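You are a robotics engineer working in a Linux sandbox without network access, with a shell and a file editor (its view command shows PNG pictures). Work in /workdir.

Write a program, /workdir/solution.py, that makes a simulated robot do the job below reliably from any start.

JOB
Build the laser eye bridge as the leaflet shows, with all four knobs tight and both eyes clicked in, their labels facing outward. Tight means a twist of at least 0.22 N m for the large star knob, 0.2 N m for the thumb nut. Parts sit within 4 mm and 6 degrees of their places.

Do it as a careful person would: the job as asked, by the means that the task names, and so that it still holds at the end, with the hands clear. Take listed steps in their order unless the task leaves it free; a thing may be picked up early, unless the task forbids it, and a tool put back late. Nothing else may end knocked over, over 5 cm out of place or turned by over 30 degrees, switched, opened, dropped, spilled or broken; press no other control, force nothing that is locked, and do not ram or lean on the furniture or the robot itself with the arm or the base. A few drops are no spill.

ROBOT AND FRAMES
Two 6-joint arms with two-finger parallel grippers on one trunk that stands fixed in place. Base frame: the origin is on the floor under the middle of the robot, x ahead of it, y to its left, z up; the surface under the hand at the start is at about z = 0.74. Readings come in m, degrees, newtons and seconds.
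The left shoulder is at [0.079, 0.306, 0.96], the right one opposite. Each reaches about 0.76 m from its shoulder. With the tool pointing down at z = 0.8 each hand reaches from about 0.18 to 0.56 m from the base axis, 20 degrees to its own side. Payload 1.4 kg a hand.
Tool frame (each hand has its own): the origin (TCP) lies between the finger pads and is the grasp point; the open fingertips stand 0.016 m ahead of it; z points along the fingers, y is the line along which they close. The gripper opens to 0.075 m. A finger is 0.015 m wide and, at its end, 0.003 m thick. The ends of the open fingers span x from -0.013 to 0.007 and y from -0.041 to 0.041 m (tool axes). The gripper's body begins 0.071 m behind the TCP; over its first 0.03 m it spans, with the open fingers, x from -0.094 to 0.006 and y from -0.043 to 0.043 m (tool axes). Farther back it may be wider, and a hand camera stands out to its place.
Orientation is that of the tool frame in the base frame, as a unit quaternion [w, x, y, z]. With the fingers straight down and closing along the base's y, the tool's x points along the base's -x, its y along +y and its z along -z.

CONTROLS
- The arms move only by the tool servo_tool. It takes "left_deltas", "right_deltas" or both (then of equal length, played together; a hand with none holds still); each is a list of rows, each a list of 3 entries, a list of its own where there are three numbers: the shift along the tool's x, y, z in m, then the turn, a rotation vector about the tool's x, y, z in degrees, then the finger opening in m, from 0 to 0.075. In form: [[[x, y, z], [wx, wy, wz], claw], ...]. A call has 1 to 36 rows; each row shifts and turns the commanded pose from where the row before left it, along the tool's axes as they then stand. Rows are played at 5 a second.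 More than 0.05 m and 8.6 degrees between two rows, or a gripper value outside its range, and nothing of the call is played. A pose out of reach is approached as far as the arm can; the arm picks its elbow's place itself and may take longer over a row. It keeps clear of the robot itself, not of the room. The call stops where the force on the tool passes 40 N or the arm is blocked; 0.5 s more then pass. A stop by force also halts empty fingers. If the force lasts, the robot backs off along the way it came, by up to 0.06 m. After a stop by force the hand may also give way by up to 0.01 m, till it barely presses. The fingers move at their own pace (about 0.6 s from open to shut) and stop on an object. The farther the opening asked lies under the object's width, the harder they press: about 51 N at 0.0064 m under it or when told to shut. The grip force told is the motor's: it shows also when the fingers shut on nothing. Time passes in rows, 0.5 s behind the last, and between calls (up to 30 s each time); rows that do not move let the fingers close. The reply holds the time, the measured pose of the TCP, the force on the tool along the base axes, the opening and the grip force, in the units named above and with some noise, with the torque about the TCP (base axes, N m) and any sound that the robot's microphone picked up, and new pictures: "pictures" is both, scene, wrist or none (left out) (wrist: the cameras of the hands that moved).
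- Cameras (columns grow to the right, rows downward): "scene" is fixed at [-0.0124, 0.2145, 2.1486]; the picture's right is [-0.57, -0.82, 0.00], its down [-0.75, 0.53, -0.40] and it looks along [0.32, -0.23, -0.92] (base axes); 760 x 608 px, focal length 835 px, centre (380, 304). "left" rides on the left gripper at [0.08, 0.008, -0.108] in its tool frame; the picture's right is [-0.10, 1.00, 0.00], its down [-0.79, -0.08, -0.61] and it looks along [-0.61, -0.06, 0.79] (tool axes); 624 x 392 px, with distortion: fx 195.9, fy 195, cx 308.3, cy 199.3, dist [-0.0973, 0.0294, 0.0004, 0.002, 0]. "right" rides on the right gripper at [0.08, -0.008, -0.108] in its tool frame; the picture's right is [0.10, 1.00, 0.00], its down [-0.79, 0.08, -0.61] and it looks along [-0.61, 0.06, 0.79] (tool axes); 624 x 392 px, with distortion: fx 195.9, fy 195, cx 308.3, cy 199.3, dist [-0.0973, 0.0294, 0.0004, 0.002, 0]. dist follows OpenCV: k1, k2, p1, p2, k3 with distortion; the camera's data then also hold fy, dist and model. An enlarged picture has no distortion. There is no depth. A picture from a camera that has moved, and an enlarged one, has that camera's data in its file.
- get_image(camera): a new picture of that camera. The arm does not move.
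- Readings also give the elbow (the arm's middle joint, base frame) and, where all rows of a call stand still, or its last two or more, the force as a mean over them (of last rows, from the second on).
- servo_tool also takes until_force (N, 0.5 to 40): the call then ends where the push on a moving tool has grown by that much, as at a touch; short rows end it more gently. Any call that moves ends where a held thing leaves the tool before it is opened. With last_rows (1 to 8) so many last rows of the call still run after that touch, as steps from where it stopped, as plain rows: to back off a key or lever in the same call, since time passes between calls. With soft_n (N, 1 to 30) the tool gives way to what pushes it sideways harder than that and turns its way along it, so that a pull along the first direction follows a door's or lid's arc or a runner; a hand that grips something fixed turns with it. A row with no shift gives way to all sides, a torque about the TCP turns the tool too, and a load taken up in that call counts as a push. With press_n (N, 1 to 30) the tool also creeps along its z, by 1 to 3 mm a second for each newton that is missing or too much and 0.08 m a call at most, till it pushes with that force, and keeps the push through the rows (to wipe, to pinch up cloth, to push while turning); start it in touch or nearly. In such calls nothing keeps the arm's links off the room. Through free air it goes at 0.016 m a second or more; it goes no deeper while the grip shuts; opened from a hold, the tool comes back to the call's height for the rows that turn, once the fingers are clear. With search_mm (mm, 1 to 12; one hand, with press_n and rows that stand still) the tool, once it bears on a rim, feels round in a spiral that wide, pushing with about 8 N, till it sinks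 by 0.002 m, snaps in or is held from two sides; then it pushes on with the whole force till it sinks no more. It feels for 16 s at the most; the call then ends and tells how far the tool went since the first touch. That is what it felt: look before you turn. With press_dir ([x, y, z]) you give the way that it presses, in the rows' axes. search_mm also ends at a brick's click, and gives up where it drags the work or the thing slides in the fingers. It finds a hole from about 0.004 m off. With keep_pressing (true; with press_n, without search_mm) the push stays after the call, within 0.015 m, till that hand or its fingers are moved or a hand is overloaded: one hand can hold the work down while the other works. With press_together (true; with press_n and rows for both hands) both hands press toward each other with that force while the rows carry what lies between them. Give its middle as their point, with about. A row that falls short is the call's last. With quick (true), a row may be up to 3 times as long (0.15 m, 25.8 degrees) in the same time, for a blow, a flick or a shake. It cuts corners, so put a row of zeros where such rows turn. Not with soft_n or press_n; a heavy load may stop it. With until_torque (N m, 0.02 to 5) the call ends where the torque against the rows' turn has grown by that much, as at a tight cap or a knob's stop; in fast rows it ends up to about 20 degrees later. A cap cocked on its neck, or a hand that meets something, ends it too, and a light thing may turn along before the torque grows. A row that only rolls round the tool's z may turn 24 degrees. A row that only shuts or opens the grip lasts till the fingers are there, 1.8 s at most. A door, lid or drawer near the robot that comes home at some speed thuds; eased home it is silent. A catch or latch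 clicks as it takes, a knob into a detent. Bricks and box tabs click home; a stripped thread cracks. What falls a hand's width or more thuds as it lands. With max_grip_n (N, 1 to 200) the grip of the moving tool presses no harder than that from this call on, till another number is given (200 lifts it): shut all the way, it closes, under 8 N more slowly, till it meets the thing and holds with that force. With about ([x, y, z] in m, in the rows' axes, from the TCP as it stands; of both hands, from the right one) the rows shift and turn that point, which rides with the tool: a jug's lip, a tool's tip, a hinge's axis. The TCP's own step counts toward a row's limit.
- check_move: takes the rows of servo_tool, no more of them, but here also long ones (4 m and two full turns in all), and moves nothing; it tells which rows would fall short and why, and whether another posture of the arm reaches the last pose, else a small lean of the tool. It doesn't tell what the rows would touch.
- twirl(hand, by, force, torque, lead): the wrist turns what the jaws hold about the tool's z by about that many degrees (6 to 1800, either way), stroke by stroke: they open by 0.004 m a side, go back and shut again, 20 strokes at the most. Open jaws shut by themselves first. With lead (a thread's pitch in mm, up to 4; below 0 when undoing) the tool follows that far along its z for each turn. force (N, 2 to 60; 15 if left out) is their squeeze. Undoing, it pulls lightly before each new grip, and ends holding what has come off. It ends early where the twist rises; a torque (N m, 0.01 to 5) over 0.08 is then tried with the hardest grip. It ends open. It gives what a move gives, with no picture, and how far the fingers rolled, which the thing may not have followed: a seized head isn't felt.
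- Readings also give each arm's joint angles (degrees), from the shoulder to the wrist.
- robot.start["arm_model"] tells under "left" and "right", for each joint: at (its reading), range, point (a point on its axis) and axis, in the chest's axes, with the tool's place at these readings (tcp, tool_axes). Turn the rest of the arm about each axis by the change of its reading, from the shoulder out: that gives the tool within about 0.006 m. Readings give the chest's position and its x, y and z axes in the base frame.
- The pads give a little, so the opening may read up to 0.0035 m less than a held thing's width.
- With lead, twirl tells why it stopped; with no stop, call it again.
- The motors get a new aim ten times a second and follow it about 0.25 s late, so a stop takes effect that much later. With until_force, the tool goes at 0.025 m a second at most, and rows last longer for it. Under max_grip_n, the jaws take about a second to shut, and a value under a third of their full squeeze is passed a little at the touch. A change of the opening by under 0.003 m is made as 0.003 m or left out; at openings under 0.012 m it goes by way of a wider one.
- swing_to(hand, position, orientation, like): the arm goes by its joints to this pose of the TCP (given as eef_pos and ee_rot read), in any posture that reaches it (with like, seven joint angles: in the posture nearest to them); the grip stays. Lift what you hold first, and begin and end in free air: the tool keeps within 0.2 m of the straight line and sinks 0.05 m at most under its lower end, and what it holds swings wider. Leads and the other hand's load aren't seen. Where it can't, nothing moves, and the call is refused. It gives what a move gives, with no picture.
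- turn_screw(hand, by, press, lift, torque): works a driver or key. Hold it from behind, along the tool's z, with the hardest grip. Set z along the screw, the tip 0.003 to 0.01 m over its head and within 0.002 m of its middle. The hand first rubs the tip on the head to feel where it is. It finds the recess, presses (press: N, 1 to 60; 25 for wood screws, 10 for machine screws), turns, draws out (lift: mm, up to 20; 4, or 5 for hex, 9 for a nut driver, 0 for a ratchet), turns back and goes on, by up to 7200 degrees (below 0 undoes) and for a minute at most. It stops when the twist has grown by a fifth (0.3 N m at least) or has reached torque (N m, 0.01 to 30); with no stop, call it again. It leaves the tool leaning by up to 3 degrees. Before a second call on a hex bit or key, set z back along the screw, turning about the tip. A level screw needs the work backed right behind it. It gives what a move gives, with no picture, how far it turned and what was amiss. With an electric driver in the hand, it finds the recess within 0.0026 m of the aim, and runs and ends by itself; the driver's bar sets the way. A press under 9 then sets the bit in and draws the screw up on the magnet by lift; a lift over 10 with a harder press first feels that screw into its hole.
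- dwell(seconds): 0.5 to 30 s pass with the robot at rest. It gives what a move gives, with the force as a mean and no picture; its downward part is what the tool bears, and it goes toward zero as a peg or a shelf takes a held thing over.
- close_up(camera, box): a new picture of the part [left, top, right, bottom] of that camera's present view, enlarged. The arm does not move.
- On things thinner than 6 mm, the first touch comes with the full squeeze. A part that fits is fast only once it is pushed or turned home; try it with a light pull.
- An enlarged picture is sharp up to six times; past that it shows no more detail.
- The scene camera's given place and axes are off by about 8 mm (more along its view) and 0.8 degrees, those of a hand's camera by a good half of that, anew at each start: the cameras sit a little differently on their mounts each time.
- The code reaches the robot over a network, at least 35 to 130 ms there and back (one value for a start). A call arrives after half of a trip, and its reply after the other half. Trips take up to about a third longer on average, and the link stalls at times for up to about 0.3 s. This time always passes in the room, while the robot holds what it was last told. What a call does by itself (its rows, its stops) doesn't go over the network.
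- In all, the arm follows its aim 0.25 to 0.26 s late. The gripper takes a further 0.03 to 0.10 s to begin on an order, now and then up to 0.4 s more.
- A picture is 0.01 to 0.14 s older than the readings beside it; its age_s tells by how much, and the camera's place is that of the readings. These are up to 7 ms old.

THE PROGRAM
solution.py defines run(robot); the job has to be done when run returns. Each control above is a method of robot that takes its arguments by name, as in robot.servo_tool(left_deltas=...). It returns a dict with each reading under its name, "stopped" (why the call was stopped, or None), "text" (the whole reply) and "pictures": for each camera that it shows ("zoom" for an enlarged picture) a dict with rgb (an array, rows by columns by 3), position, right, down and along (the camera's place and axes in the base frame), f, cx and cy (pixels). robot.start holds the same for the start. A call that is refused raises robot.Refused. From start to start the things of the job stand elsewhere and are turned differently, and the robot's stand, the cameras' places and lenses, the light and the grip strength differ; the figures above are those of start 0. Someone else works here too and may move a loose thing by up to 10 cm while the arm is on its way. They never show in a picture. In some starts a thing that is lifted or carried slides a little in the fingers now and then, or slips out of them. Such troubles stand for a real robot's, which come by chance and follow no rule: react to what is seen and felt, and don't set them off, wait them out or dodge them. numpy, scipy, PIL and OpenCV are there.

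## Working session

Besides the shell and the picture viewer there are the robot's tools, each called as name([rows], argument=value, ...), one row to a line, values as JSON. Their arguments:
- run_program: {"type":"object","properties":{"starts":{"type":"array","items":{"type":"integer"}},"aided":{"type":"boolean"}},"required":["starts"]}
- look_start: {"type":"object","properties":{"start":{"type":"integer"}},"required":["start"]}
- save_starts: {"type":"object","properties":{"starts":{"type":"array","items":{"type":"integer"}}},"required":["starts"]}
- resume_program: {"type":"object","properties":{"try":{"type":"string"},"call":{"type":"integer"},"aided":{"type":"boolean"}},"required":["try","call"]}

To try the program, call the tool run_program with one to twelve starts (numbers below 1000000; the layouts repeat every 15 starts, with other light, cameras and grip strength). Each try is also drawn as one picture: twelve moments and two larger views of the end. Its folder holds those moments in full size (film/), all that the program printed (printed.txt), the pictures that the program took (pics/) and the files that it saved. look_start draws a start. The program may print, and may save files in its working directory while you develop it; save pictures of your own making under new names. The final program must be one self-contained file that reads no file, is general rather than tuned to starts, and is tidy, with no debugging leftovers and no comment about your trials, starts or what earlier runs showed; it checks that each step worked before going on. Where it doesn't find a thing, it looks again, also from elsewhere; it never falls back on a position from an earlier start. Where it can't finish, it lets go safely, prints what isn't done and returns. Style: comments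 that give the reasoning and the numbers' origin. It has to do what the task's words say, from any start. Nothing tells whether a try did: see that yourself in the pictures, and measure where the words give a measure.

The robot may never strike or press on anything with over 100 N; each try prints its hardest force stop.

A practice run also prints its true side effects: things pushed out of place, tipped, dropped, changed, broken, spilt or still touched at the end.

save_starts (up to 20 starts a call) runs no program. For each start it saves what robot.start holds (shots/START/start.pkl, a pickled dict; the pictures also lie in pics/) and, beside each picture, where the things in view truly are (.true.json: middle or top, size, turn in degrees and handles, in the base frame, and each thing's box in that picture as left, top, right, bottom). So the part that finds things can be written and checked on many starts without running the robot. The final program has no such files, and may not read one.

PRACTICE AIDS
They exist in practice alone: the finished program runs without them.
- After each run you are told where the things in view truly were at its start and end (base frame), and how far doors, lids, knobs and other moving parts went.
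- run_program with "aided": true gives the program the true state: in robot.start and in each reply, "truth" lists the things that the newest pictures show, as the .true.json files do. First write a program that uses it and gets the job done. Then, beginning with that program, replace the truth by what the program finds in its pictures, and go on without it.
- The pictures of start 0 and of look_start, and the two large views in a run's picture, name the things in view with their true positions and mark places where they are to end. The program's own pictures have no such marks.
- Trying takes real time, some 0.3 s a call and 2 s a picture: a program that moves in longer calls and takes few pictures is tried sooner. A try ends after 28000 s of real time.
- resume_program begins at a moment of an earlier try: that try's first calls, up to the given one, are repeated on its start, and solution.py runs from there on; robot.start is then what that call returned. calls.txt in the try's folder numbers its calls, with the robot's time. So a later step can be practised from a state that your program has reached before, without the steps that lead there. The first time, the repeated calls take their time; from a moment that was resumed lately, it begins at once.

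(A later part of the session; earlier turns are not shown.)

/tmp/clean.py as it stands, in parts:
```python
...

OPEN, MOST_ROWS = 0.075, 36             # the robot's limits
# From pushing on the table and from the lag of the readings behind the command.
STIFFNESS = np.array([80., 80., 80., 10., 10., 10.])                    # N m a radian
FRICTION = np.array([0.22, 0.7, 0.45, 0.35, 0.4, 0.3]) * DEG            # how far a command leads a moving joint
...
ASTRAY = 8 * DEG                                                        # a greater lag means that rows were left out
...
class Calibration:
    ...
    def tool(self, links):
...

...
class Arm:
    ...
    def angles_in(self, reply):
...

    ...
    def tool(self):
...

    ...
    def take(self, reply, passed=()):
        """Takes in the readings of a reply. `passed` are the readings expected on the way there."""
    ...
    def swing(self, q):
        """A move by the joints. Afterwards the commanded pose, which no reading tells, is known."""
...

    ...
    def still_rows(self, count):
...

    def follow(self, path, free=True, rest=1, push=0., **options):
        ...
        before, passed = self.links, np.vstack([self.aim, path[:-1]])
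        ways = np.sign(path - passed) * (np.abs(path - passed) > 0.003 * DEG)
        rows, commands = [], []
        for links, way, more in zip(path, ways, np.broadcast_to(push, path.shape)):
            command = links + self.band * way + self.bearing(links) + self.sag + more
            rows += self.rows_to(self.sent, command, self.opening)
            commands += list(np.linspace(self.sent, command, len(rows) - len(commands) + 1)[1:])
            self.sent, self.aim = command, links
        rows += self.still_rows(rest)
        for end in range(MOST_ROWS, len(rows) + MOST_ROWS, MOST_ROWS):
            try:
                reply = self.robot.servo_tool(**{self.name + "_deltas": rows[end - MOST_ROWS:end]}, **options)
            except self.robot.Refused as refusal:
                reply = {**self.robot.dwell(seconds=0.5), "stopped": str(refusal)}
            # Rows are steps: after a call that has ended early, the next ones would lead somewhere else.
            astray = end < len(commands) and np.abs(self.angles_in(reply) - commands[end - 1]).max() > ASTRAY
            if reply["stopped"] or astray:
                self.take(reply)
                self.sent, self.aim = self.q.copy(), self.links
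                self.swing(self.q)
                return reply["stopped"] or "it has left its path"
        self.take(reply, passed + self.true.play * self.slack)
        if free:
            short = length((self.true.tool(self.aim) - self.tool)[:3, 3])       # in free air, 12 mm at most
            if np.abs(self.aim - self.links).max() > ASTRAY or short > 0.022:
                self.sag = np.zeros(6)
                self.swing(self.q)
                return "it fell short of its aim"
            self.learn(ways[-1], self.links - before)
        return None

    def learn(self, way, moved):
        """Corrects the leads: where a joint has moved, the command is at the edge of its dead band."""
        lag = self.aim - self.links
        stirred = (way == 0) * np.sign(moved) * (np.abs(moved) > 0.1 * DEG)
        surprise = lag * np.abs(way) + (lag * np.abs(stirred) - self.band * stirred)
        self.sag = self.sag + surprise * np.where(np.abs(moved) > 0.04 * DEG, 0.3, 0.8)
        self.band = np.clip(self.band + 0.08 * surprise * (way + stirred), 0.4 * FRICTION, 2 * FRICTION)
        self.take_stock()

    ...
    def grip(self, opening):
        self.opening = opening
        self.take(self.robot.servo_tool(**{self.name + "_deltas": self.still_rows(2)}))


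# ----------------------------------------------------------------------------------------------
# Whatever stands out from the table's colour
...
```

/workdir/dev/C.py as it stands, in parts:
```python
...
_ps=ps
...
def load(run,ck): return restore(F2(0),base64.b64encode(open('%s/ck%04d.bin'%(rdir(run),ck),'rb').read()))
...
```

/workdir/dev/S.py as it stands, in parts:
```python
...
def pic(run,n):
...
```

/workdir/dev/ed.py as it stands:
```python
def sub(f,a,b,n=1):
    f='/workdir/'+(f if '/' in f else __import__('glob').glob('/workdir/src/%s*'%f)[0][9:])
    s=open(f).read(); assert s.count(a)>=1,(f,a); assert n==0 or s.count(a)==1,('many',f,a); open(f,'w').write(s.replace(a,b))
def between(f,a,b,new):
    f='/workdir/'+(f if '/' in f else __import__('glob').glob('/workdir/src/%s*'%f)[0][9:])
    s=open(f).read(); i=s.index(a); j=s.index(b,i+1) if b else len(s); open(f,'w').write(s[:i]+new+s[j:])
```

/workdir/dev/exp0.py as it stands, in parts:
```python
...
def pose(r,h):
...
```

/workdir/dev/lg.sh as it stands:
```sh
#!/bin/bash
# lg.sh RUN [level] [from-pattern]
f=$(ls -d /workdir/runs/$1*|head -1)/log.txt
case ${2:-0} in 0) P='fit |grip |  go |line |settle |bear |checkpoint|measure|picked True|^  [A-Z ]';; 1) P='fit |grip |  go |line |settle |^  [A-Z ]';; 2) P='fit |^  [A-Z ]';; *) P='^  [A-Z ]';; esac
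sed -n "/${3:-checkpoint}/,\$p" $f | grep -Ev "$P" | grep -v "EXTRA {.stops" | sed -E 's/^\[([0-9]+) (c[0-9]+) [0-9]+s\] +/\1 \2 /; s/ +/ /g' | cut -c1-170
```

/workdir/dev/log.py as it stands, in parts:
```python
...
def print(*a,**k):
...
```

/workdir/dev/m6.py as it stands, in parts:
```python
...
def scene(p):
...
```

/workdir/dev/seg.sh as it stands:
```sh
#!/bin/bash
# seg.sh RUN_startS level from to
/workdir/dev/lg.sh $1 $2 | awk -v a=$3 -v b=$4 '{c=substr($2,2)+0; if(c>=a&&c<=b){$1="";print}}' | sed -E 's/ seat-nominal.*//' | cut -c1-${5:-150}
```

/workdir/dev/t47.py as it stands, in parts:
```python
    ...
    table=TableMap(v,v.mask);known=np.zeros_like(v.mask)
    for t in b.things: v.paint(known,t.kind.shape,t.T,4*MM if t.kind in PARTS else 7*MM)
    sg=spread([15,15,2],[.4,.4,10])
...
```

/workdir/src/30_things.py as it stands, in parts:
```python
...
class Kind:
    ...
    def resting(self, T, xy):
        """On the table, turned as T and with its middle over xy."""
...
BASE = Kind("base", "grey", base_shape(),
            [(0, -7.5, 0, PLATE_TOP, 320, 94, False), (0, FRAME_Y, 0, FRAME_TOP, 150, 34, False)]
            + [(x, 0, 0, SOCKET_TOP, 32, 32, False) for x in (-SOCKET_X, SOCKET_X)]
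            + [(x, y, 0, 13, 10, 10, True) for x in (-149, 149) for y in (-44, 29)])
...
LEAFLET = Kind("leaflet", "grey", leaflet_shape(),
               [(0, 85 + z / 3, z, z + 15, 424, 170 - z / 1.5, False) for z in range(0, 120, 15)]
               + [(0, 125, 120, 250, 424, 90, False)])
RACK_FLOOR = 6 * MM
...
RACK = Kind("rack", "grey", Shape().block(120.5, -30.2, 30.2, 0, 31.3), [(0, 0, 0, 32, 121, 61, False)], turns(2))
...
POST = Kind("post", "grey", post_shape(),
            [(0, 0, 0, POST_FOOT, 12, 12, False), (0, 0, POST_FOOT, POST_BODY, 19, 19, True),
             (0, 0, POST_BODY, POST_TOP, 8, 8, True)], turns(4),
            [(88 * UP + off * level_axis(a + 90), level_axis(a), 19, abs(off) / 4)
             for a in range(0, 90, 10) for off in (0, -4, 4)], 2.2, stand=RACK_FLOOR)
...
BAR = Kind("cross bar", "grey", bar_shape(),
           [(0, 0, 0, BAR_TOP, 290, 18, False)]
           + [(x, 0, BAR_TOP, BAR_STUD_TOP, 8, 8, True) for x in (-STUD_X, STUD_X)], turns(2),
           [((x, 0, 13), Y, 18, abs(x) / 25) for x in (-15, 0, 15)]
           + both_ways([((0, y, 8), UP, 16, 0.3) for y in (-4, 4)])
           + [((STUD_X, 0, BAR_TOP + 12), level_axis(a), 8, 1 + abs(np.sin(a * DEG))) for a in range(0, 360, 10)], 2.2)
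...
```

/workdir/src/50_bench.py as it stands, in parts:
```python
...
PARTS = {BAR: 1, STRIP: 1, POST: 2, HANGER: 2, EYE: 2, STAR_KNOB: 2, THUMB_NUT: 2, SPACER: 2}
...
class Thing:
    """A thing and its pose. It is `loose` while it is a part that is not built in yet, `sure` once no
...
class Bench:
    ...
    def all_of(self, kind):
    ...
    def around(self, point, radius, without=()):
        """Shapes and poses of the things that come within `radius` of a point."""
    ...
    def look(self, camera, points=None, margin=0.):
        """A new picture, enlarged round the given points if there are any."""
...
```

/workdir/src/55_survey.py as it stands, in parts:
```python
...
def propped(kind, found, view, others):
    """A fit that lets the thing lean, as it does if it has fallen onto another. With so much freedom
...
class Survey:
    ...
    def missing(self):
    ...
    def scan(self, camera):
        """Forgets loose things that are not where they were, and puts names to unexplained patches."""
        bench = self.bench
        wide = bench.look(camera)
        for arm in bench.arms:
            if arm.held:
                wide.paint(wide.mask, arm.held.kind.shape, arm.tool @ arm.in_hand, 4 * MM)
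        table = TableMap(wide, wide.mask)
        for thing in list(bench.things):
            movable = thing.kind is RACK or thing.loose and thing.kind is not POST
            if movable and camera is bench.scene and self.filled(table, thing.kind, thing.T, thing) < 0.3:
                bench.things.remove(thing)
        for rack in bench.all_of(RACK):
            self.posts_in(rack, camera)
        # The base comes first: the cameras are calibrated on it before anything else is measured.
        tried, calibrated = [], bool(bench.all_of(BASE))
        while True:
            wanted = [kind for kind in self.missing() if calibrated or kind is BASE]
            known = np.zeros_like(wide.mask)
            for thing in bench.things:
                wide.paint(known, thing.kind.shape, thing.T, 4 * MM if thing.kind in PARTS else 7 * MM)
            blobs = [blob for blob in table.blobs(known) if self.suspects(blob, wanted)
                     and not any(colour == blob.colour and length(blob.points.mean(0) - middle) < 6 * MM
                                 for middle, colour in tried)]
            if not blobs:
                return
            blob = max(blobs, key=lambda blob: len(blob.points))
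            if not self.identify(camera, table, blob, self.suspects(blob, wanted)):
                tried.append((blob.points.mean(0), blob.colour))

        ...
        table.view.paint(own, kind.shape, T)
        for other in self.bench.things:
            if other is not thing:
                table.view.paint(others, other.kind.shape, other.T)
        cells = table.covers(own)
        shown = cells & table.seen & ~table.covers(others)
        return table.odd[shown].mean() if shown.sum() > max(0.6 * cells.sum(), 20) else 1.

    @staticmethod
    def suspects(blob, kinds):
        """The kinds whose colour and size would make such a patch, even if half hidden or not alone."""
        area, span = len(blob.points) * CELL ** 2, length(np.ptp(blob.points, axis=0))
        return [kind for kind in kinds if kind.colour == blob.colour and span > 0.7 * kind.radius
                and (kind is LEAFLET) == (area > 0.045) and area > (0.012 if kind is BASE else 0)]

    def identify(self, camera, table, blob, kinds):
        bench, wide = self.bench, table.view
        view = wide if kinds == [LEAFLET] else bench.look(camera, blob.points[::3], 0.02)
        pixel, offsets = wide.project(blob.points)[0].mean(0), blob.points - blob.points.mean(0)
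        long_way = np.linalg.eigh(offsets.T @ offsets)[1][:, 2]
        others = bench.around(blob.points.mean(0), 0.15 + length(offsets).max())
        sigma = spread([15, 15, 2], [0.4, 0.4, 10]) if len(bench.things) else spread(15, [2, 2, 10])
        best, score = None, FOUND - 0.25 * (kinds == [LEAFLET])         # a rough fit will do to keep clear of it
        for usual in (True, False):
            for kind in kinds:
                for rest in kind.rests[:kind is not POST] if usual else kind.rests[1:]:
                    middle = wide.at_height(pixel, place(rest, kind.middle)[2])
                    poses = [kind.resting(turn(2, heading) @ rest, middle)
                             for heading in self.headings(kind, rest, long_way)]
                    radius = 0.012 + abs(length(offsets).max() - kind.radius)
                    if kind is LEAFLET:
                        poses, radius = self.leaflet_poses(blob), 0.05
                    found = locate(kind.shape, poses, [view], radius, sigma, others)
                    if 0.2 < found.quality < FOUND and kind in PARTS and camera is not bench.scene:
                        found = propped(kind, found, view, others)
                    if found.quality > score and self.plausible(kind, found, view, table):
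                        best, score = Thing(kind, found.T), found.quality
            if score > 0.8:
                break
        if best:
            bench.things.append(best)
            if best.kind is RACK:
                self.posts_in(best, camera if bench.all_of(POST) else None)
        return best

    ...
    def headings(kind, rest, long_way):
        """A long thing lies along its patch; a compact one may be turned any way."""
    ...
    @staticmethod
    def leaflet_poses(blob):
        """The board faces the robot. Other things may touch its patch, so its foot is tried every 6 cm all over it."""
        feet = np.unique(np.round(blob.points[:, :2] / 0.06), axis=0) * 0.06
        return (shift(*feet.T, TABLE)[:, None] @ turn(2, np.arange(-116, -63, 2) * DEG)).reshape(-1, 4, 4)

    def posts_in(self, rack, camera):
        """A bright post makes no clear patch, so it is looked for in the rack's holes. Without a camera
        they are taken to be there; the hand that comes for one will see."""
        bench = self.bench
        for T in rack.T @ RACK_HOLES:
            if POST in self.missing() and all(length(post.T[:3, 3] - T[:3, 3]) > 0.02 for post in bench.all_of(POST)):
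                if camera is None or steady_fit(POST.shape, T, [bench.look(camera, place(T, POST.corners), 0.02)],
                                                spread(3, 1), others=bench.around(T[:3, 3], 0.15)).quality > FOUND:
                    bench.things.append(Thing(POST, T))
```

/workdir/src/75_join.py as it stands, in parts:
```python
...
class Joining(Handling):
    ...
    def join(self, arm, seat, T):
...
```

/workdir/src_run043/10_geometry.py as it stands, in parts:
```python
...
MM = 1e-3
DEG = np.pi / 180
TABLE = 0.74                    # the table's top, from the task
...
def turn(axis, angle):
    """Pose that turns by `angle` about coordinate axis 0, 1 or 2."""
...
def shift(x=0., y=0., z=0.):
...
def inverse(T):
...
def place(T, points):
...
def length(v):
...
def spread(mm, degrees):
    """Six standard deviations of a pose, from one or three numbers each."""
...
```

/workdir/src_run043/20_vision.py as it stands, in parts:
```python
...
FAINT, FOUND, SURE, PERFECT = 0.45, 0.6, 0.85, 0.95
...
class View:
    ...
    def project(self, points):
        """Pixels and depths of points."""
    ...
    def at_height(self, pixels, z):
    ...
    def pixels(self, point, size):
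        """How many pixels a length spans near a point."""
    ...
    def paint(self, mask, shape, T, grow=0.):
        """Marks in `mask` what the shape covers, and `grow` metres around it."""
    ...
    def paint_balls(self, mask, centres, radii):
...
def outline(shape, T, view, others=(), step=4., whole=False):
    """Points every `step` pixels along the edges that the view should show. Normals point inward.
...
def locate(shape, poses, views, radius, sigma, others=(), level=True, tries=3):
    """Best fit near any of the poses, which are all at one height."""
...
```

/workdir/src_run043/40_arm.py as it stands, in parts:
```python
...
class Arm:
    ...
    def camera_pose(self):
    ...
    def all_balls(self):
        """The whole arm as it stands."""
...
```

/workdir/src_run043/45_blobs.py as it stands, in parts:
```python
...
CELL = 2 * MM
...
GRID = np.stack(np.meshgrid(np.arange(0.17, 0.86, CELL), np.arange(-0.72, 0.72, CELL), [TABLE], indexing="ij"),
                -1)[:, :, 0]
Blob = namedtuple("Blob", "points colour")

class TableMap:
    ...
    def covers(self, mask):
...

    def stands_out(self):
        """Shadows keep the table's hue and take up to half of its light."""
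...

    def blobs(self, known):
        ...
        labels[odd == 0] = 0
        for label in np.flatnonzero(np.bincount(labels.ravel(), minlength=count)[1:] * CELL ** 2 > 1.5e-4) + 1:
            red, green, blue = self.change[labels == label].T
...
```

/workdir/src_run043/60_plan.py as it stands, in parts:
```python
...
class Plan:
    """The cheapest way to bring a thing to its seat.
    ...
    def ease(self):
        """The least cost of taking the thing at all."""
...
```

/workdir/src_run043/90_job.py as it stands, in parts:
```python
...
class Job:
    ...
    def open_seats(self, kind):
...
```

```bash
cd /workdir && python - <<'E'
exec(open('dev/ed.py').read())
between('55','    def leaflet_poses','    def posts_in','''    def leaflet_poses(blob):
        """The board faces the robot. Other things may touch its patch, so its foot is tried every 4 cm all over it."""
        feet = np.unique(np.round(blob.points[:, :2] / 0.04), axis=0) * 0.04
        return (shift(*feet.T, TABLE)[:, None] @ turn(2, np.arange(-114, -65, 2) * DEG)).reshape(-1, 4, 4)

''')
sub('55','self.leaflet_poses(blob), 0.05','self.leaflet_poses(blob), 0.04')
between('55','''            blob = max(blobs, key''','    @staticmethod\n    def headings','''            # The leaflet goes first, for it shows pictures of parts; then coloured things, which glare can bleach in part.
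            blob = max(blobs, key=lambda blob: (LEAFLET in self.suspects(blob, wanted), blob.colour != "grey",
                                                len(blob.points)))
            if not self.identify(camera, table, blob, self.suspects(blob, wanted)):
                tried.append((blob.points.mean(0), blob.colour))

    def filled(self, table, kind, T, thing=None):
        """The share of a thing's silhouette that stands out from the table; 1 if little of it is in view."""
        if any(thing is not None and arm.held is thing for arm in self.bench.arms):
            return 1.
        cells = table.silhouette([(kind.shape, T)])
        others = table.silhouette((other.kind.shape, other.T) for other in self.bench.things if other is not thing)
        shown = cells & table.seen & ~others
        return table.odd[shown].mean() if shown.sum() > max(0.6 * cells.sum(), 20) else 1.

    @staticmethod
    def suspects(blob, kinds):
        """The kinds whose colour and size would make such a patch, even if half hidden or not alone."""
        area, span = len(blob.points) * CELL ** 2, length(np.ptp(blob.points, axis=0))
        if LEAFLET in kinds and blob.colour == LEAFLET.colour and area > 0.03:        # it covers 0.04 square metres or more
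            return [LEAFLET]
        return [kind for kind in kinds if kind is not LEAFLET and kind.colour == blob.colour
                and span > 0.7 * kind.radius and 0.012 * (kind is BASE) < area < 0.045]

    def identify(self, camera, table, blob, kinds):
        """Adds the thing that explains a patch best, if there is one."""
        bench, wide = self.bench, table.view
        view = wide if kinds == [LEAFLET] else bench.look(camera, blob.points[::3], 0.02)
        pixel, offsets = wide.project(blob.points)[0].mean(0), blob.points - blob.points.mean(0)
        long_way = np.linalg.eigh(offsets.T @ offsets)[1][:, 2]
        others = bench.around(blob.points.mean(0), 0.15 + length(offsets).max())
        sigma = spread([15, 15, 2], [0.4, 0.4, 10]) if len(bench.things) else spread(15, [2, 2, 10])
        best, score = None, FOUND
        for upright in (True, False):
            for kind in kinds:
                for rest in kind.rests[:kind is not POST] if upright else kind.rests[1:]:
                    middle = wide.at_height(pixel, place(rest, kind.middle)[2])
                    poses = [kind.resting(turn(2, heading) @ rest, middle)
                             for heading in self.headings(kind, rest, long_way)]
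                    radius = 0.012 + abs(length(offsets).max() - kind.radius)
                    if kind is LEAFLET:
                        poses, radius = self.leaflet_poses(blob), 0.04
                    found = locate(kind.shape, poses, [view], radius, sigma, others)
                    if 0.2 < found.quality < FOUND and kind in PARTS and camera is not bench.scene:
                        found = propped(kind, found, view, others)
                    if found.quality > score and self.plausible(kind, found, view, table, blob):
                        best, score = Thing(kind, found.T), found.quality
            if score > 0.8:
                break
            score += 0.1 * bool(best)           # things seldom lie upset, so such a fit has to be clearly better
        if best:
            bench.things.append(best)
            if best.kind is RACK:
                self.posts_in(best, camera if bench.all_of(POST) else None)
        return best

    def plausible(self, kind, found, view, table, blob):
        """A find has to rest on a good part of its outline, to stand out from the table and to lie on the patch
        that it is to explain. The scene camera is not to repeat what a closer look has shown to be wrong."""
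        middle = found.T[:3, 3] if kind is LEAFLET else place(found.T, kind.middle)
        if view.camera == "scene" and any(thing.kind is kind and length(thing.middle - middle) < 0.015
                                          for thing in self.refuted):
            return False
        if kind is LEAFLET:
            aside, behind, _ = place(inverse(self.bench.all_of(BASE)[0].T), middle)
            if behind < 0 or abs(aside) > 0.45:         # it stands behind the work; the table's edges look like it
                return False
        cells = table.silhouette([(kind.shape, found.T)])
        return (((middle > GRID[0, 0]) & (middle < GRID[-1, -1]))[:2].all()
                and found.support > 0.4 * len(outline(kind.shape, found.T, view, whole=True).points)
                and self.filled(table, kind, found.T) > (0.25 if kind is POST else 0.45)
                and (cells & blob.cells).sum() > min(0.5 * blob.cells.sum(), 0.2 * cells.sum()))

''')
sub('45','Blob = namedtuple("Blob", "points colour")','Blob = namedtuple("Blob", "cells points colour")')
sub('45','''    def stands_out(self):''','''    def silhouette(self, shapes):
        """The cells that are covered by shapes, each given with its pose."""
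        mask = np.zeros_like(self.view.mask)
        for shape, T in shapes:
            self.view.paint(mask, shape, T)
        return self.covers(mask)

    def stands_out(self):''')
between('45','''        for label in np.flatnonzero''',None,'''        red, green, blue = np.moveaxis(self.change, 2, 0)
        colours = np.select([blue - red > 0.3, (red - green > 0.5) & (blue - green < -0.1), red - green > 0.65],
                            ["blue", "orange", "red"], "grey")
        for label in np.flatnonzero(np.bincount(labels.ravel(), minlength=count)[1:] * CELL ** 2 > 1.5e-4) + 1:
            for colour in np.unique(colours[labels == label]):
                cells = (labels == label) & (colours == colour)
                if cells.sum() * CELL ** 2 > 1.2e-4:
                    yield Blob(cells, GRID[cells], str(colour))


''')
sub('30','''               [(0, 85 + z / 3, z, z + 15, 424, 170 - z / 1.5, False) for z in range(0, 120, 15)]
               + [(0, 125, 120, 250, 424, 90, False)])''','''               [(0, 90 + 0.3 * z, z and z + 13, z + 28, 424, 180 - 0.6 * z, False) for z in range(0, 105, 15)]
               + [(0, 122, 118, 270, 424, 116, False)])''')
E
grep -n "BASE\b" src/57_calibrate.py | head; sed -n 88,129p src/57_calibrate.py; ls keep/042_67/*_left.png keep/042_67/*_right.png keep/042_66/*_scene.png keep/042_69/*_scene.png | tr '\n' ' '
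```

```text
14:        self.bench, self.base = bench, bench.all_of(BASE)[0]
27:                points = place(self.base.T, BASE.balls[::20])
61:        links, shown = links[good], arm.sees(tools[good], place(base, BASE.balls[::20]), OPEN).mean(1)
79:        found = steady_fit(BASE.shape, self.base.T, [view], sigma)
84:            found = max([found] + [steady_fit(BASE.shape, T, [view], sigma)
85:                                   for T in seek(BASE.shape, guesses, view, 0.06, level=False, step=3)[:5]],
121:        view = self.bench.look(scene, place(self.base.T, BASE.corners), 0.05)
122:        starts = seek(BASE.shape, about(self.base.T[:3, 3], turn(2, np.arange(-2, 3) * DEG)) @ self.base.T, view, 0.05)
123:        fits = [fit(BASE.shape, self.base.T, [view], spread([12, 12, 15], 0.8), reach, axes=view.T, start=T)
            floor = spread(0.25, 0.08) if links[2] > 50 * DEG else spread(1, 0.15)     # the model's own error
            self.sightings.append(Sighting(arm, links, inverse(view.T) @ found.T, weights_of(found.covariance, floor)))
            self.solve()
        return found.quality > 0.72

    def solve(self):
        """The errors of both arms, and the place of the base, that best explain all that was seen."""
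        arms, size = self.bench.arms, 6 * len(ERRORS)

        def base_pose(x):
            return (shift(*self.first_guess[:2, 3] + 0.015 * x[-3:-1], TABLE)
                    @ turn(2, np.arctan2(*self.first_guess[1::-1, 0]) + 1.5 * DEG * x[-1]))

        def misfits(x):
            rows, base = [x], base_pose(x)
            for arm, part in zip(arms, (x[:size], x[size:2 * size])):
                true = Calibration(arm.shoulder, arm.camera, part)
                rows += [each.weights @ difference(np.eye(4), true.mount @ each.seen)
                         for each in self.fingers if each.arm is arm]
                own = [each for each in self.sightings if each.arm is arm]
                if own:
                    cameras = true.tool(np.array([each.links for each in own])) @ true.mount
                    rows += [each.weights @ difference(base, T @ each.seen) for each, T in zip(own, cameras)]
            return np.concatenate(rows)

        start = np.r_[arms[0].true.x, arms[1].true.x, 0, 0, 0]
        x = least_squares(misfits, start, loss="soft_l1", f_scale=2, ftol=1e-4).x
        arms[0].calibrate(x[:size])
        arms[1].calibrate(x[size:2 * size])
        self.base.T = base_pose(x)

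    def register_scene(self):
        scene = self.bench.scene
        view = self.bench.look(scene, place(self.base.T, BASE.corners), 0.05)
        starts = seek(BASE.shape, about(self.base.T[:3, 3], turn(2, np.arange(-2, 3) * DEG)) @ self.base.T, view, 0.05)
        fits = [fit(BASE.shape, self.base.T, [view], spread([12, 12, 15], 0.8), reach, axes=view.T, start=T)
                for T in starts[:2] for reach in (SHORT_REACH, LONG_REACH)]
        found = max(fits, key=lambda each: each.quality, default=None)
        if found and found.quality > FOUND:
            scene.camera_pose = self.base.T @ inverse(found.T) @ view.T


keep/042_66/000_scene.png keep/042_66/003_scene.png keep/042_66/077_scene.png keep/042_66/1124_scene.png keep/042_66/131_scene.png keep/042_66/135_scene.png keep/042_66/1375_scene.png keep/042_66/1379_scene.png keep/042_66/139_scene.png keep/042_66/1400_scene.png keep/042_66/1424_scene.png keep/042_66/1476_scene.png keep/042_66/1480_scene.png keep/042_66/1501_scene.png keep/042_66/161_scene.png keep/042_66/168_scene.png keep/042_66/191_scene.png keep/042_66/230_scene.png keep/042_66/231_scene.png keep/042_66/285_scene.png keep/042_66/355_scene.png keep/042_66/388_scene.png keep/042_66/423_scene.png keep/042_66/471_scene.png keep/042_66/475_scene.png keep/042_66/502_scene.png keep/042_66/658_scene.png keep/042_66/663_scene.png keep/042_66/669_scene.png keep/042_66/861_scene.png keep/042_66/895_scene.png keep/042_66/919_scene.png keep/042_66/972_scene.png keep/042_67/000_left.png keep/042_67/000_right.png keep/042_67/093_left.png keep/042_67/100_left.png keep/042_67/104_left.png keep/042_67/106_left.png keep/042_67/108_left.png keep/042_67/113_left.png keep/042_67/116_right.png keep/042_67/676_left.png keep/042_67/679_left.png keep/042_67/682_right.png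 keep/042_67/686_left.png keep/042_67/688_left.png keep/042_67/691_left.png keep/042_67/696_right.png keep/042_67/701_left.png keep/042_67/704_right.png keep/042_67/707_left.png keep/042_67/711_right.png keep/042_67/714_right.png keep/042_67/718_left.png keep/042_67/721_right.png keep/042_67/728_left.png keep/042_67/731_left.png keep/042_67/734_left.png keep/042_67/736_left.png keep/042_67/738_left.png keep/042_67/741_left.png keep/042_67/744_right.png keep/042_67/747_right.png keep/042_67/750_right.png keep/042_67/752_right.png keep/042_67/755_right.png keep/042_67/759_right.png keep/042_69/000_scene.png keep/042_69/003_scene.png keep/042_69/076_scene.png keep/042_69/1132_scene.png keep/042_69/119_scene.png keep/042_69/122_scene.png keep/042_69/1286_scene.png keep/042_69/1290_scene.png keep/042_69/1313_scene.png keep/042_69/1365_scene.png keep/042_69/1368_scene.png keep/042_69/1390_scene.png keep/042_69/150_scene.png keep/042_69/200_scene.png keep/042_69/223_scene.png keep/042_69/224_scene.png keep/042_69/275_scene.png keep/042_69/314_scene.png keep/042_69/347_scene.png keep/042_69/395_scene.png keep/042_69/441_scene.png keep/042_69/603_scene.png keep/042_69/761_scene.png keep/042_69/803_scene.png keep/042_69/815_scene.png keep/042_69/819_scene.png keep/042_69/842_scene.png keep/042_69/886_scene.png 
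```

```bash
cd /workdir && python - <<'E'
exec(open('dev/ed.py').read())
sub('30','z and z + 13, z + 28','0, z + 28')
sub('30','(0, 122, 118, 270,','(0, 122, 0, 270,')
E
cat > dev/t51.py <<'E'
# offline replay of the first scene scan with recorded zooms where they fit
exec(open('/workdir/dev/C.py').read())
from multiprocessing import Pool
def one(d):
    run=os.path.basename(d);out=[]
    ck=int(sorted(glob.glob(d+'/ck*.bin'))[0][-8:-4]);j=load(run,ck);b=j.bench
    old=list(b.things);b.things=b.all_of(BASE)
    n=[n for n in sorted(int(os.path.basename(f).split('_')[0]) for f in glob.glob(d+'/pics/*_scene.png')) if n>50][0]
    for arm in b.arms: arm.q=arm.home
    wide=pic(run,n);Z=[pic(run,k) for k in range(n+1,ck+1) if glob.glob(d+'/pics/%03d_zoom.png'%k)];Z=[z for z in Z if length(z.T[:3,3]-wide.T[:3,3])<1e-3]
    corr=b.scene.camera_pose@inverse(wide.T)
    for v in [wide]+Z:
        v.T=corr@v.T;v.camera='scene'
        for arm in b.arms: c,r=arm.all_balls();v.paint_balls(v.mask,c,r+.01)
    def look(cam,points=None,margin=0):
        if points is None: return wide
        ok=[z for z in Z if ((z.project(points)[0]>0)&(z.project(points)[0]<z.size)).all()]
        return max(ok,key=lambda z:z.focal[0]) if ok else wide
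    b.look=look;t=time.time();j.survey.scan(b.scene)
    out.append('%s %.0fs missing %s'%(run,time.time()-t,[k.name for k in j.survey.missing()]))
    for t in b.things:
        dd=min([length(t.middle-o.middle) for o in old if o.kind is t.kind] or [1])
        if dd>.006 or t.kind is BAR: out.append('   %s %s up %s off %.0f'%(t.kind.name,(t.middle/MM).round(),t.T[2,:3].round(1),dd/MM))
    return '\n'.join(out)
for l in Pool(2).map(one,sorted(glob.glob('/workdir/runs/%s*'%sys.argv[1]))): print(l)
E
python dev/t51.py 042
cat > dev/t52.py <<'E'
exec(open('/workdir/dev/C.py').read())
from multiprocessing import Pool
def one(d):
    run=os.path.basename(d);out=[run]
    ck=int(sorted(glob.glob(d+'/ck*.bin'))[0][-8:-4]);j=load(run,ck);b=j.bench
    L=b.all_of(LEAFLET)[0];L.T=L.T@shift(y=-.007)
    for t in b.things:
        if t.loose and t.middle[0]>.55:
            seat=j.open_seats(t.kind)[0]
            a=Plan(b,t,seat).ease();b.things.remove(L);c=Plan(b,t,seat).ease();b.things.insert(1,L)
            if a>c+.05: out.append('%s %s %.1f (%.1f)'%(t.kind.name,(t.middle[:2]/MM).round(),a,c))
    return ' | '.join(out)
for l in Pool(2).map(one,sorted(glob.glob('/workdir/runs/03[89]*'))): print(l)
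E
sed -i 's/for t in b.things:/for t in list(b.things):/' dev/t52.py; time python dev/t52.py
```

```text
042_start65 10s missing []
   thumb nut [ 691. -564.  752.] up [-0.9  0.5  0. ] off 783
   star knob [ 662. -342.  757.] up [-0.7  0.4  0.5] off 616
   star knob [ 568. -108.  756.] up [-0.9  0.5  0. ] off 378
   cross bar [ 614. -223.  760.] up [-0.  0. -1.] off 14
042_start66 30s missing []
   leaflet [857. -42. 808.] up [ 0. -0.  1.] off 6
   thumb nut [283. 146. 755.] up [-0. -0.  1.] off 298
   post [631. 271. 811.] up [-0. -0.  1.] off 60
   cross bar [ 620. -234.  748.] up [ 0. -0.  1.] off 0
   laser eye [ 546. -311.  750.] up [-0.  1.  0.] off 200
   star knob [597.  76. 757.] up [-0. -0.  1.] off 325
042_start67 24s missing ['reflector strip', 'hanger', 'laser eye']
   leaflet [837.  12. 810.] up [0. 0. 1.] off 28
   cross bar [626. -84. 748.] up [-0.  0.  1.] off 17
042_start68 8s missing []
   thumb nut [ 701. -563.  753.] up [-1.   0.   0.3] off 830
   thumb nut [ 702. -604.  752.] up [-0.9  0.5  0.2] off 871
   laser eye [643. 376. 765.] up [0. 0. 1.] off 481
   cross bar [338.  84. 748.] up [ 0. -0.  1.] off 1
   laser eye [ 440. -121.  765.] up [-0. -0.  1.] off 112
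042_start69 41s missing ['reflector strip']
   cross bar [ 659. -248.  748.] up [-0. -0.  1.] off 0
042_start70 5s missing []
   thumb nut [ 672. -561.  752.] up [-0.9  0.5  0.2] off 776
   thumb nut [597. 214. 753.] up [-1.   0.   0.3] off 8
   cross bar [ 686. -304.  748.] up [ 0. -0.  1.] off 1multiprocessing.pool.RemoteTraceback: 
"""
Traceback (most recent call last):
  File "/workdir/dev/t52.py", line 6, in one
    L=b.all_of(LEAFLET)[0];L.T=L.T@shift(y=-.007)
      ~~~~~~~~~~~~~~~~~^^^
IndexError: list index out of range
"""

The above exception was the direct cause of the following exception:

Traceback (most recent call last):
  File "/workdir/dev/t52.py", line 13, in <module>
    for l in Pool(2).map(one,sorted(glob.glob('/workdir/runs/03[89]*'))): print(l)
             ~~~~~~~~~~~^^^^^^^^^^^^^^^^^^^^^^^^^^^^^^^^^^^^^^^^^^^^^^^^
IndexError: list index out of range

real	0m39.030s
user	1m0.100s
sys	0m11.978s
```

```bash
cd /workdir && python - <<'E'
exec(open('dev/ed.py').read())
between('dev/t51.py','        ok=[z for z in Z','    b.look=look','''        pixels=np.clip(wide.project(points)[0],0,wide.size);low,high=pixels.min(0),pixels.max(0)
        size=np.clip(((high-low+2*wide.pixels(np.mean(points,0),margin))/wide.size).max(),1/6,.98)
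        share=lambda z:((z.project(points)[0]>0)&(z.project(points)[0]<z.size)).all(1).mean()
        ok=[z for z in Z if share(z)>.9 and z.focal[0]>.7*wide.focal[0]/size]
        if ok: return max(ok,key=lambda z:share(z)*1e5+z.focal[0])
        out.append('   no zoom %s %d'%((points.mean(0)/MM).round(),len(points)*12));import copy;w=copy.copy(wide);w.image=0*w.image;w.grains={};return w
''')
sub('dev/t52.py',"    L=b.all_of","    if not b.all_of(LEAFLET): return run+' no leaflet'\n    L=b.all_of")
E
python dev/t51.py 042; python dev/t52.py
```

```text
   no zoom [ 694. -640.  740.] 4452
   no zoom [ 438. -246.  740.] 3936
   no zoom [583. 127. 740.] 588
   no zoom [636. 222. 740.] 588
   no zoom [568. 340. 740.] 576
   no zoom [284. 367. 740.] 552
   no zoom [651. 397. 740.] 10908
   no zoom [ 625. -224.  740.] 6684
   no zoom [ 592. -421.  740.] 3132
   no zoom [270.  53. 740.] 2364
   no zoom [347. -63. 740.] 1968
   no zoom [ 398. -175.  740.] 1896
   no zoom [432. 564. 740.] 1116
   no zoom [ 447. -237.  740.] 1044
   no zoom [597. 276. 740.] 996
   no zoom [642. 227. 740.] 384
   no zoom [572. 347. 740.] 372
   no zoom [291. 376. 740.] 144
042_start65 22s missing ['rack', 'cross bar', 'reflector strip', 'post', 'hanger', 'laser eye', 'star knob', 'thumb nut', 'spacer']
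   no zoom [289. 150. 740.] 492
042_start66 34s missing ['thumb nut']
   leaflet [857. -42. 808.] up [ 0. -0.  1.] off 6
   post [631. 271. 811.] up [-0. -0.  1.] off 60
   cross bar [ 620. -234.  748.] up [ 0. -0.  1.] off 0
   laser eye [ 546. -311.  750.] up [-0.  1.  0.] off 200
   star knob [597.  76. 757.] up [-0. -0.  1.] off 325
042_start67 25s missing ['reflector strip', 'hanger', 'laser eye']
   leaflet [837.  12. 810.] up [0. 0. 1.] off 28
   cross bar [626. -84. 748.] up [-0.  0.  1.] off 17
   no zoom [ 435. -293.  740.] 3972
   no zoom [ 702. -593.  740.] 1800
   no zoom [678. 274. 740.] 720
   no zoom [744. 272. 740.] 636
   no zoom [525. 435. 740.] 576
   no zoom [564. 224. 740.] 492
   no zoom [637. 400. 740.] 10404
   no zoom [340.  87. 740.] 6864
   no zoom [ 453. -108.  740.] 2520
   no zoom [ 486. -441.  740.] 2400
   no zoom [ 758. -327.  740.] 2100
   no zoom [553. -94. 740.] 1872
   no zoom [579. 176. 740.] 984
   no zoom [ 448. -283.  740.] 972
   no zoom [421. 112. 740.] 792
   no zoom [529. 440. 740.] 384
   no zoom [750. 278. 740.] 360
042_start68 20s missing ['rack', 'cross bar', 'reflector strip', 'post', 'hanger', 'laser eye', 'star knob', 'thumb nut', 'spacer']
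042_start69 43s missing ['reflector strip']
   cross bar [ 659. -248.  748.] up [-0. -0.  1.] off 0
   no zoom [ 551. -348.  740.] 4656
   no zoom [ 674. -634.  740.] 3936
   no zoom [549. 503. 740.] 648
   no zoom [597. 109. 740.] 612
   no zoom [597. 210. 740.] 564
   no zoom [355. 170. 740.] 456
   no zoom [642. 394. 740.] 10608
   no zoom [ 695. -307.  740.] 6912
   no zoom [ 477. -192.  740.] 2724
   no zoom [415.  11. 740.] 2208
   no zoom [ 220. -125.  740.] 2052
   no zoom [ 376. -109.  740.] 1992
   no zoom [ 562. -335.  740.] 1140
   no zoom [669. 500. 740.] 1092
   no zoom [479. 364. 740.] 1008
   no zoom [604. 214. 740.] 384
   no zoom [359. 174. 740.] 372
042_start70 21s missing ['rack', 'cross bar', 'reflector strip', 'post', 'hanger', 'laser eye', 'star knob', 'thumb nut', 'spacer']
038_start52
038_start54 no leaflet
038_start57 no leaflet
039_start50
039_start51
039_start53
039_start55
039_start56
039_start58
039_start59
039_start60
039_start61 | spacer [721. 259.] 11.5 (10.2)
039_start62
039_start63
039_start64
```

```bash
cd /workdir && grep -h OOR runs/04[23]*/log.txt runs/039*/log.txt | cut -c1-330 | head -20; grep -c OOR runs/042*/log.txt; dev/seg.sh 042_start66 2 225 256 170
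```

```text
[426 c241 477s]   OOR ["left hand out of reach, approached as far as the arm can: row 1 (row 1: the arm can't take that pose from this posture; short by 0.0 m and 3.0 degrees)"] [-47.07  53.82  77.59 -12.51  -5.76  -4.63]
[432 c244 480s]   OOR ["left hand out of reach, approached as far as the arm can: row 1 (row 1: the arm can't take that pose from this posture; short by 0.0 m and 5.0 degrees)"] [-47.09  55.25  70.18  -3.63  -5.66  -5.07]
[435 c249 483s]   OOR ['left hand out of reach, approached as far as the arm can: row 1 (row 1: the arm is stretched; short by 0.004 m and 1.0 degrees)'] [-47.13  68.51  28.65  36.82  -5.45  -5.26]
runs/042_start65/log.txt:0
runs/042_start66/log.txt:3
runs/042_start67/log.txt:0
runs/042_start68/log.txt:0
runs/042_start69/log.txt:0
runs/042_start70/log.txt:0
 c231 settle [1.12 -2.86 -0.15 | -0.01 -0.41 -0.24] -> [0.32 -0.24 -0.01 | 1.12 -0.82 -1.03] True 8
 c233 measure: part-home [-1.64 -2.27 29.57 | -1.52 0.17 0.72] depth 25.9
 c235 settle [2.40 1.41 0.33 | 1.26 -0.41 -0.72] -> [0.44 -0.11 0.02 | 0.52 0.40 -0.18] True 2
 c237 measure: part-home [0.76 -0.38 30.30 | -0.58 -0.61 0.21] depth 25.9
 c240 measure: part-home [-0.67 0.63 19.16 | 0.46 0.34 0.03] depth 25.9
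 c241 OOR ["left hand out of reach, approached as far as the arm can: row 1 (row 1: the arm can't take that pose from this posture; short by 0.0 m and 3.0 degrees)"] [
 c241 grip 17.7 -> 18.5 8.8 moved [-1.51 1.31 -2.60 | 0.52 0.53 -0.07]
 c242 line False err [-0.95 1.63 -8.83 | -1.94 -1.91 -0.01] F [-1.5, 0.5, 1.6] sag [ 0.02 0.1 -0.4 0.06 0.07 0.03]
 c244 OOR ["left hand out of reach, approached as far as the arm can: row 1 (row 1: the arm can't take that pose from this posture; short by 0.0 m and 5.0 degrees)"] [
 c244 grip 22.4 -> 22.7 0.4 moved [3.47 -4.21 15.29 | -1.36 -1.29 -0.01]
 c246 grip 30.9 -> 30.8 0.0 moved [-0.36 -0.22 1.53 | 0.11 0.12 -0.02]
 c248 gauge post -0.3 [-0.40 1.46 -0.64 | 0.09 0.18 -0.26]
 c249 OOR ['left hand out of reach, approached as far as the arm can: row 1 (row 1: the arm is stretched; short by 0.004 m and 1.0 degrees)'] [-47.13 68.51 28.65 36.82
 c250 PRINT Step not done, as the left hand did not get there (it fell short of its aim); trying again.
 c252 line err [-0.87 2.56 -3.04 | 0.21 0.24 -0.10] F [-3.4, 3.3, 0.4] sag [ 0.07 -0.35 2. -0.84 0.08 0.05]
 c252 === checkpoint 252 post
 c254 grip 75.0 -> 74.9 0.0 moved [-0.29 -0.46 0.28 | -0.42 0.31 0.03]
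 c254 go left [-33. 59. 59. 29. 16. -55.] err [ 0.19 -0.54 2.2 -0.82 0.25 0.16] 6s
 c256 gauge post -0.3 [-0.74 1.08 -0.02 | -0.00 0.13 -0.32]
 c256 === checkpoint 256 post
```

```bash
cd /workdir && sed -n 236,250p runs/042_start66/calls.txt | cut -c1-200; cat > solution.py <<'E'
def run(robot):
    def show(tag,r):
        print(tag,r['left_joint angles'],r['left_eef_pos'],[l[:260] for l in r['text'].splitlines() if not l.startswith(('left_','right_','chest','time'))])
    show('start',robot.start)
    z=[[0,0,0],[0,0,0],0.0177]
    print(robot.check_move(left_deltas=[z])['text'][:600])
    r=robot.servo_tool(left_deltas=[z,z]);show('grip',r)
    print(robot.check_move(left_deltas=[z])['text'][:600])
    r=robot.servo_tool(left_deltas=[z,z]);show('again',r)
    try:
        r=robot.swing_to(hand='left',position=r['left_eef_pos'],orientation=r['left_ee_rot']);show('swing',r)
    except robot.Refused as e: print('refused',e)
    print(robot.check_move(left_deltas=[z])['text'][:600])
    r=robot.servo_tool(left_deltas=[z,z]);show('again',r)
E
```

```text
236 421.9 s close_up
237 422.0 s close_up
238 424.6 s servo_tool
239 424.7 s close_up
240 424.7 s close_up
241 426.8 s servo_tool
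242 429.1 s servo_tool
243 430.2 s servo_tool
244 432.3 s servo_tool
245 433.3 s servo_tool
246 434.4 s servo_tool
247 434.5 s close_up
248 434.5 s close_up
249 435.5 s servo_tool
250 436.3 s swing_to
```

resume_program(try="042_start66", call=240)

```text
start 66: the program ran to its end; ended at 429 s after 7 calls; force stops 0; side effects: bridge post is still touched; picture: runs/045_start66/film.png
truly, at the start (base frame, m): cross bar middle [0.619, -0.233, 0.754], turned -87.0 degrees; bridge post middle [0.63, 0.27, 0.823], turned -90.0 degrees; height spacer middle [0.408, -0.043, 0.749], turned 44.0 degrees; sensor hanger middle [0.756, -0.32, 0.769], turned -125.0 degrees; bridge post middle [0.63, 0.21, 0.823], turned -90.0 degrees; height spacer middle [0.672, 0.084, 0.749], turned 17.0 degrees; sensor hanger middle [0.362, -0.464, 0.769], turned -42.0 degrees; reflector strip middle [0.675, -0.447, 0.748], turned -81.0 degrees; large star knob middle [0.436, 0.423, 0.753], turned 68.0 degrees; thumb nut middle [0.283, 0.147, 0.753], turned 177.0 degrees; laser eye middle [0.47, -0.495, 0.748], turned 70.0 degrees; large star knob middle [0.597, 0.076, 0.753], turned 16.0 degrees; thumb nut middle [0.551, 0.28, 0.753], turned -154.0 degrees; laser eye middle [0.545, -0.31, 0.748], turned -12.0 degrees
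truly, at the end (base frame, m): cross bar middle [0.619, -0.233, 0.754], turned -87.0 degrees; bridge post middle [0.503, -0.174, 0.844], turned -91.0 degrees; height spacer middle [0.408, -0.043, 0.749], turned 44.0 degrees; sensor hanger middle [0.756, -0.32, 0.769], turned -125.0 degrees; bridge post middle [0.63, 0.21, 0.823], turned -90.0 degrees; height spacer middle [0.672, 0.084, 0.749], turned 17.0 degrees; sensor hanger middle [0.362, -0.464, 0.769], turned -42.0 degrees; reflector strip middle [0.482, -0.05, 0.756], turned 90.0 degrees; large star knob middle [0.436, 0.423, 0.753], turned 68.0 degrees; thumb nut middle [0.283, 0.147, 0.753], turned 177.0 degrees; laser eye middle [0.47, -0.495, 0.748], turned 70.0 degrees; large star knob middle [0.597, 0.076, 0.753], turned 16.0 degrees; thumb nut middle [0.551, 0.28, 0.753], turned -154.0 degrees; laser eye middle [0.545, -0.31, 0.748], turned -12.0 degrees; leaflet middle [0.846, -0.042, 0.873], turned -87.0 degrees
start [47.1, 53.9, 0.0, 77.6, -13.3, 95.7, 4.6] [0.5104, -0.1651, 0.8467] ['4.61 times; it has an f, cx and cy of its own']
every row is in reach
grip [47.1, 53.8, 0.0, 77.6, -12.5, 95.7, 4.6] [0.5089, -0.1633, 0.844] ["left hand out of reach, approached as far as the arm can: row 1 (row 1: the arm can't take that pose from this posture; short by 0.0 m and 3.0 degrees)", "left joints allow a turn about the tool's z of: [120.0, -110.0]"]
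every row is in reach
again [47.1, 53.8, 0.0, 77.6, -12.5, 95.7, 4.6] [0.5089, -0.1633, 0.844] ["left joints allow a turn about the tool's z of: [120.0, -110.0]"]
swing [47.0, 53.8, 0.0, 77.6, -12.5, 95.6, 4.5] [0.5089, -0.1632, 0.8439] []
every row is in reach
again [47.1, 53.8, 0.0, 77.7, -12.5, 95.6, 4.6] [0.5088, -0.1632, 0.8439] ["left joints allow a turn about the tool's z of: [120.0, -110.0]"]
```

```bash
cd /workdir && python - <<'E'
exec(open('dev/ed.py').read())
between('40','''        rows += self.still_rows(rest)
''','    def learn','''        rows += self.still_rows(rest)
        altered = False
        for end in range(MOST_ROWS, len(rows) + MOST_ROWS, MOST_ROWS):
            try:
                reply = self.robot.servo_tool(**{self.name + "_deltas": rows[end - MOST_ROWS:end]}, **options)
            except self.robot.Refused as refusal:
                reply = {**self.robot.dwell(seconds=0.5), "stopped": str(refusal)}
            # Rows are steps: after a call that has ended early, the next ones would lead somewhere else.
            astray = end < len(commands) and np.abs(self.angles_in(reply) - commands[end - 1]).max() > ASTRAY
            if reply["stopped"] or astray:
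                self.take(reply)
                self.sent, self.aim = self.q.copy(), self.links
                self.swing(self.q)
                return reply["stopped"] or "it has left its path"
            altered |= ALTERED in reply["text"]
        self.take(reply, passed + self.true.play * self.slack)
        short = length((self.true.tool(self.aim) - self.tool)[:3, 3])           # in free air, 12 mm at most
        if free and (np.abs(self.aim - self.links).max() > ASTRAY or short > 0.022):
            self.sag = np.zeros(6)
            self.swing(self.q)
            return "it fell short of its aim"
        if altered:
            self.swing(self.q)
        elif free:
            self.learn(ways[-1], self.links - before)
        return None

''')
sub('40','''        self.take(self.robot.servo_tool(**{self.name + "_deltas": self.still_rows(2)}))
''','''        self.take(self.robot.servo_tool(**{self.name + "_deltas": self.still_rows(2)}))
        if ALTERED in self.reply["text"]:
            self.swing(self.q)
''')
sub('40','''OPEN, MOST_ROWS = 0.075, 36             # the robot's limits
''','''OPEN, MOST_ROWS = 0.075, 36             # the robot's limits
ALTERED = "out of reach"                # a reply with these words leaves the commanded pose in doubt
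''')
E
python dev/build.py /tmp/clean.py; dev/seg.sh 042_start70 2 92 125 170
```

```text
unused []
55 87             # The leaflet goes first, for it shows pictures of parts; then coloured things, which glare can bleach in part.
55 106         if LEAFLET in kinds and blob.colour == LEAFLET.colour and area > 0.03:        # it covers 0.04 square metres or more
2788 lines
 c92 line err [0.19 1.24 1.39 | 0.43 -0.08 0.07] F [-8.0, -3.2, 2.2] sag [-0.05 -0.06 -0.17 -0.19 -0.17 -0.15]
 c95 votes reflector strip [0. 0.] pic 11
 c95 measure: part-home [-7.36 -0.97 13.30 | -0.63 -0.03 -0.38] depth 4.8
 c96 line err [0.17 -0.36 -0.92 | 0.14 0.03 0.31] F [-4.1, -1.6, 0.9] sag [-0.08 0.02 -0.29 -0.02 -0.35 -0.34]
 c97 settle [0.02 -0.30 -0.86 | 0.14 0.03 0.31] -> [-0.12 -0.39 -0.87 | 0.09 0.51 -0.11] True 1
 c101 PRINT Step not done, as the reflector strip cannot be made out in the hand; trying again.
 c103 line err [1.29 -0.14 3.81 | -0.03 -0.01 -0.28] F [0.2, 0.8, -2.0] sag [-0.08 -0.09 -0.42 0.26 -0.2 -0.1 ]
 c103 === checkpoint 103 reflector strip held
 c104 go right [ 32. 52. 81. 9. -47. -43.] err [-0.16 0.25 -0.49 0.35 -0.1 -0.34] 2s
 c106 line err [0.67 0.81 0.41 | 0.15 0.07 -0.05] F [-2.6, -1.5, 1.1] sag [-0.03 -0.12 -0.28 0.15 -0.2 0.15]
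 c109 votes reflector strip [0. 0.] pic 34
 c109 measure: part-home [-8.72 1.00 14.25 | 0.04 -0.11 0.37] depth 4.8
 c110 line err [1.11 0.25 -0.83 | 0.08 -0.24 0.12] F [-5.5, -2.4, 0.7] sag [-0.04 -0.04 -0.4 0.13 -0.2 -0.04]
 c115 settle [1.13 0.28 -0.79 | 0.08 -0.24 0.12] -> [0.35 0.33 0.03 | 0.11 0.28 0.02] True 5
 c119 PRINT Step not done, as the reflector strip cannot be made out in the hand; trying again.
 c121 line err [-0.40 -1.07 1.03 | 0.05 -0.10 -0.11] F [3.2, 1.1, -2.1] sag [-0.04 -0.16 -0.37 0.57 -0.23 -0.13]
 c121 === checkpoint 121 reflector strip held
 c122 go right [ 32. 52. 80. 10. -47. -44.] err [-0.05 -0.01 -0.48 0.42 0.16 -0.36] 2s
 c124 line err [3.31 0.64 2.01 | 0.23 -0.61 -0.00] F [-2.4, -0.6, 1.5] sag [-0.03 -0.14 -0.19 0.21 -0.27 0.01]
```

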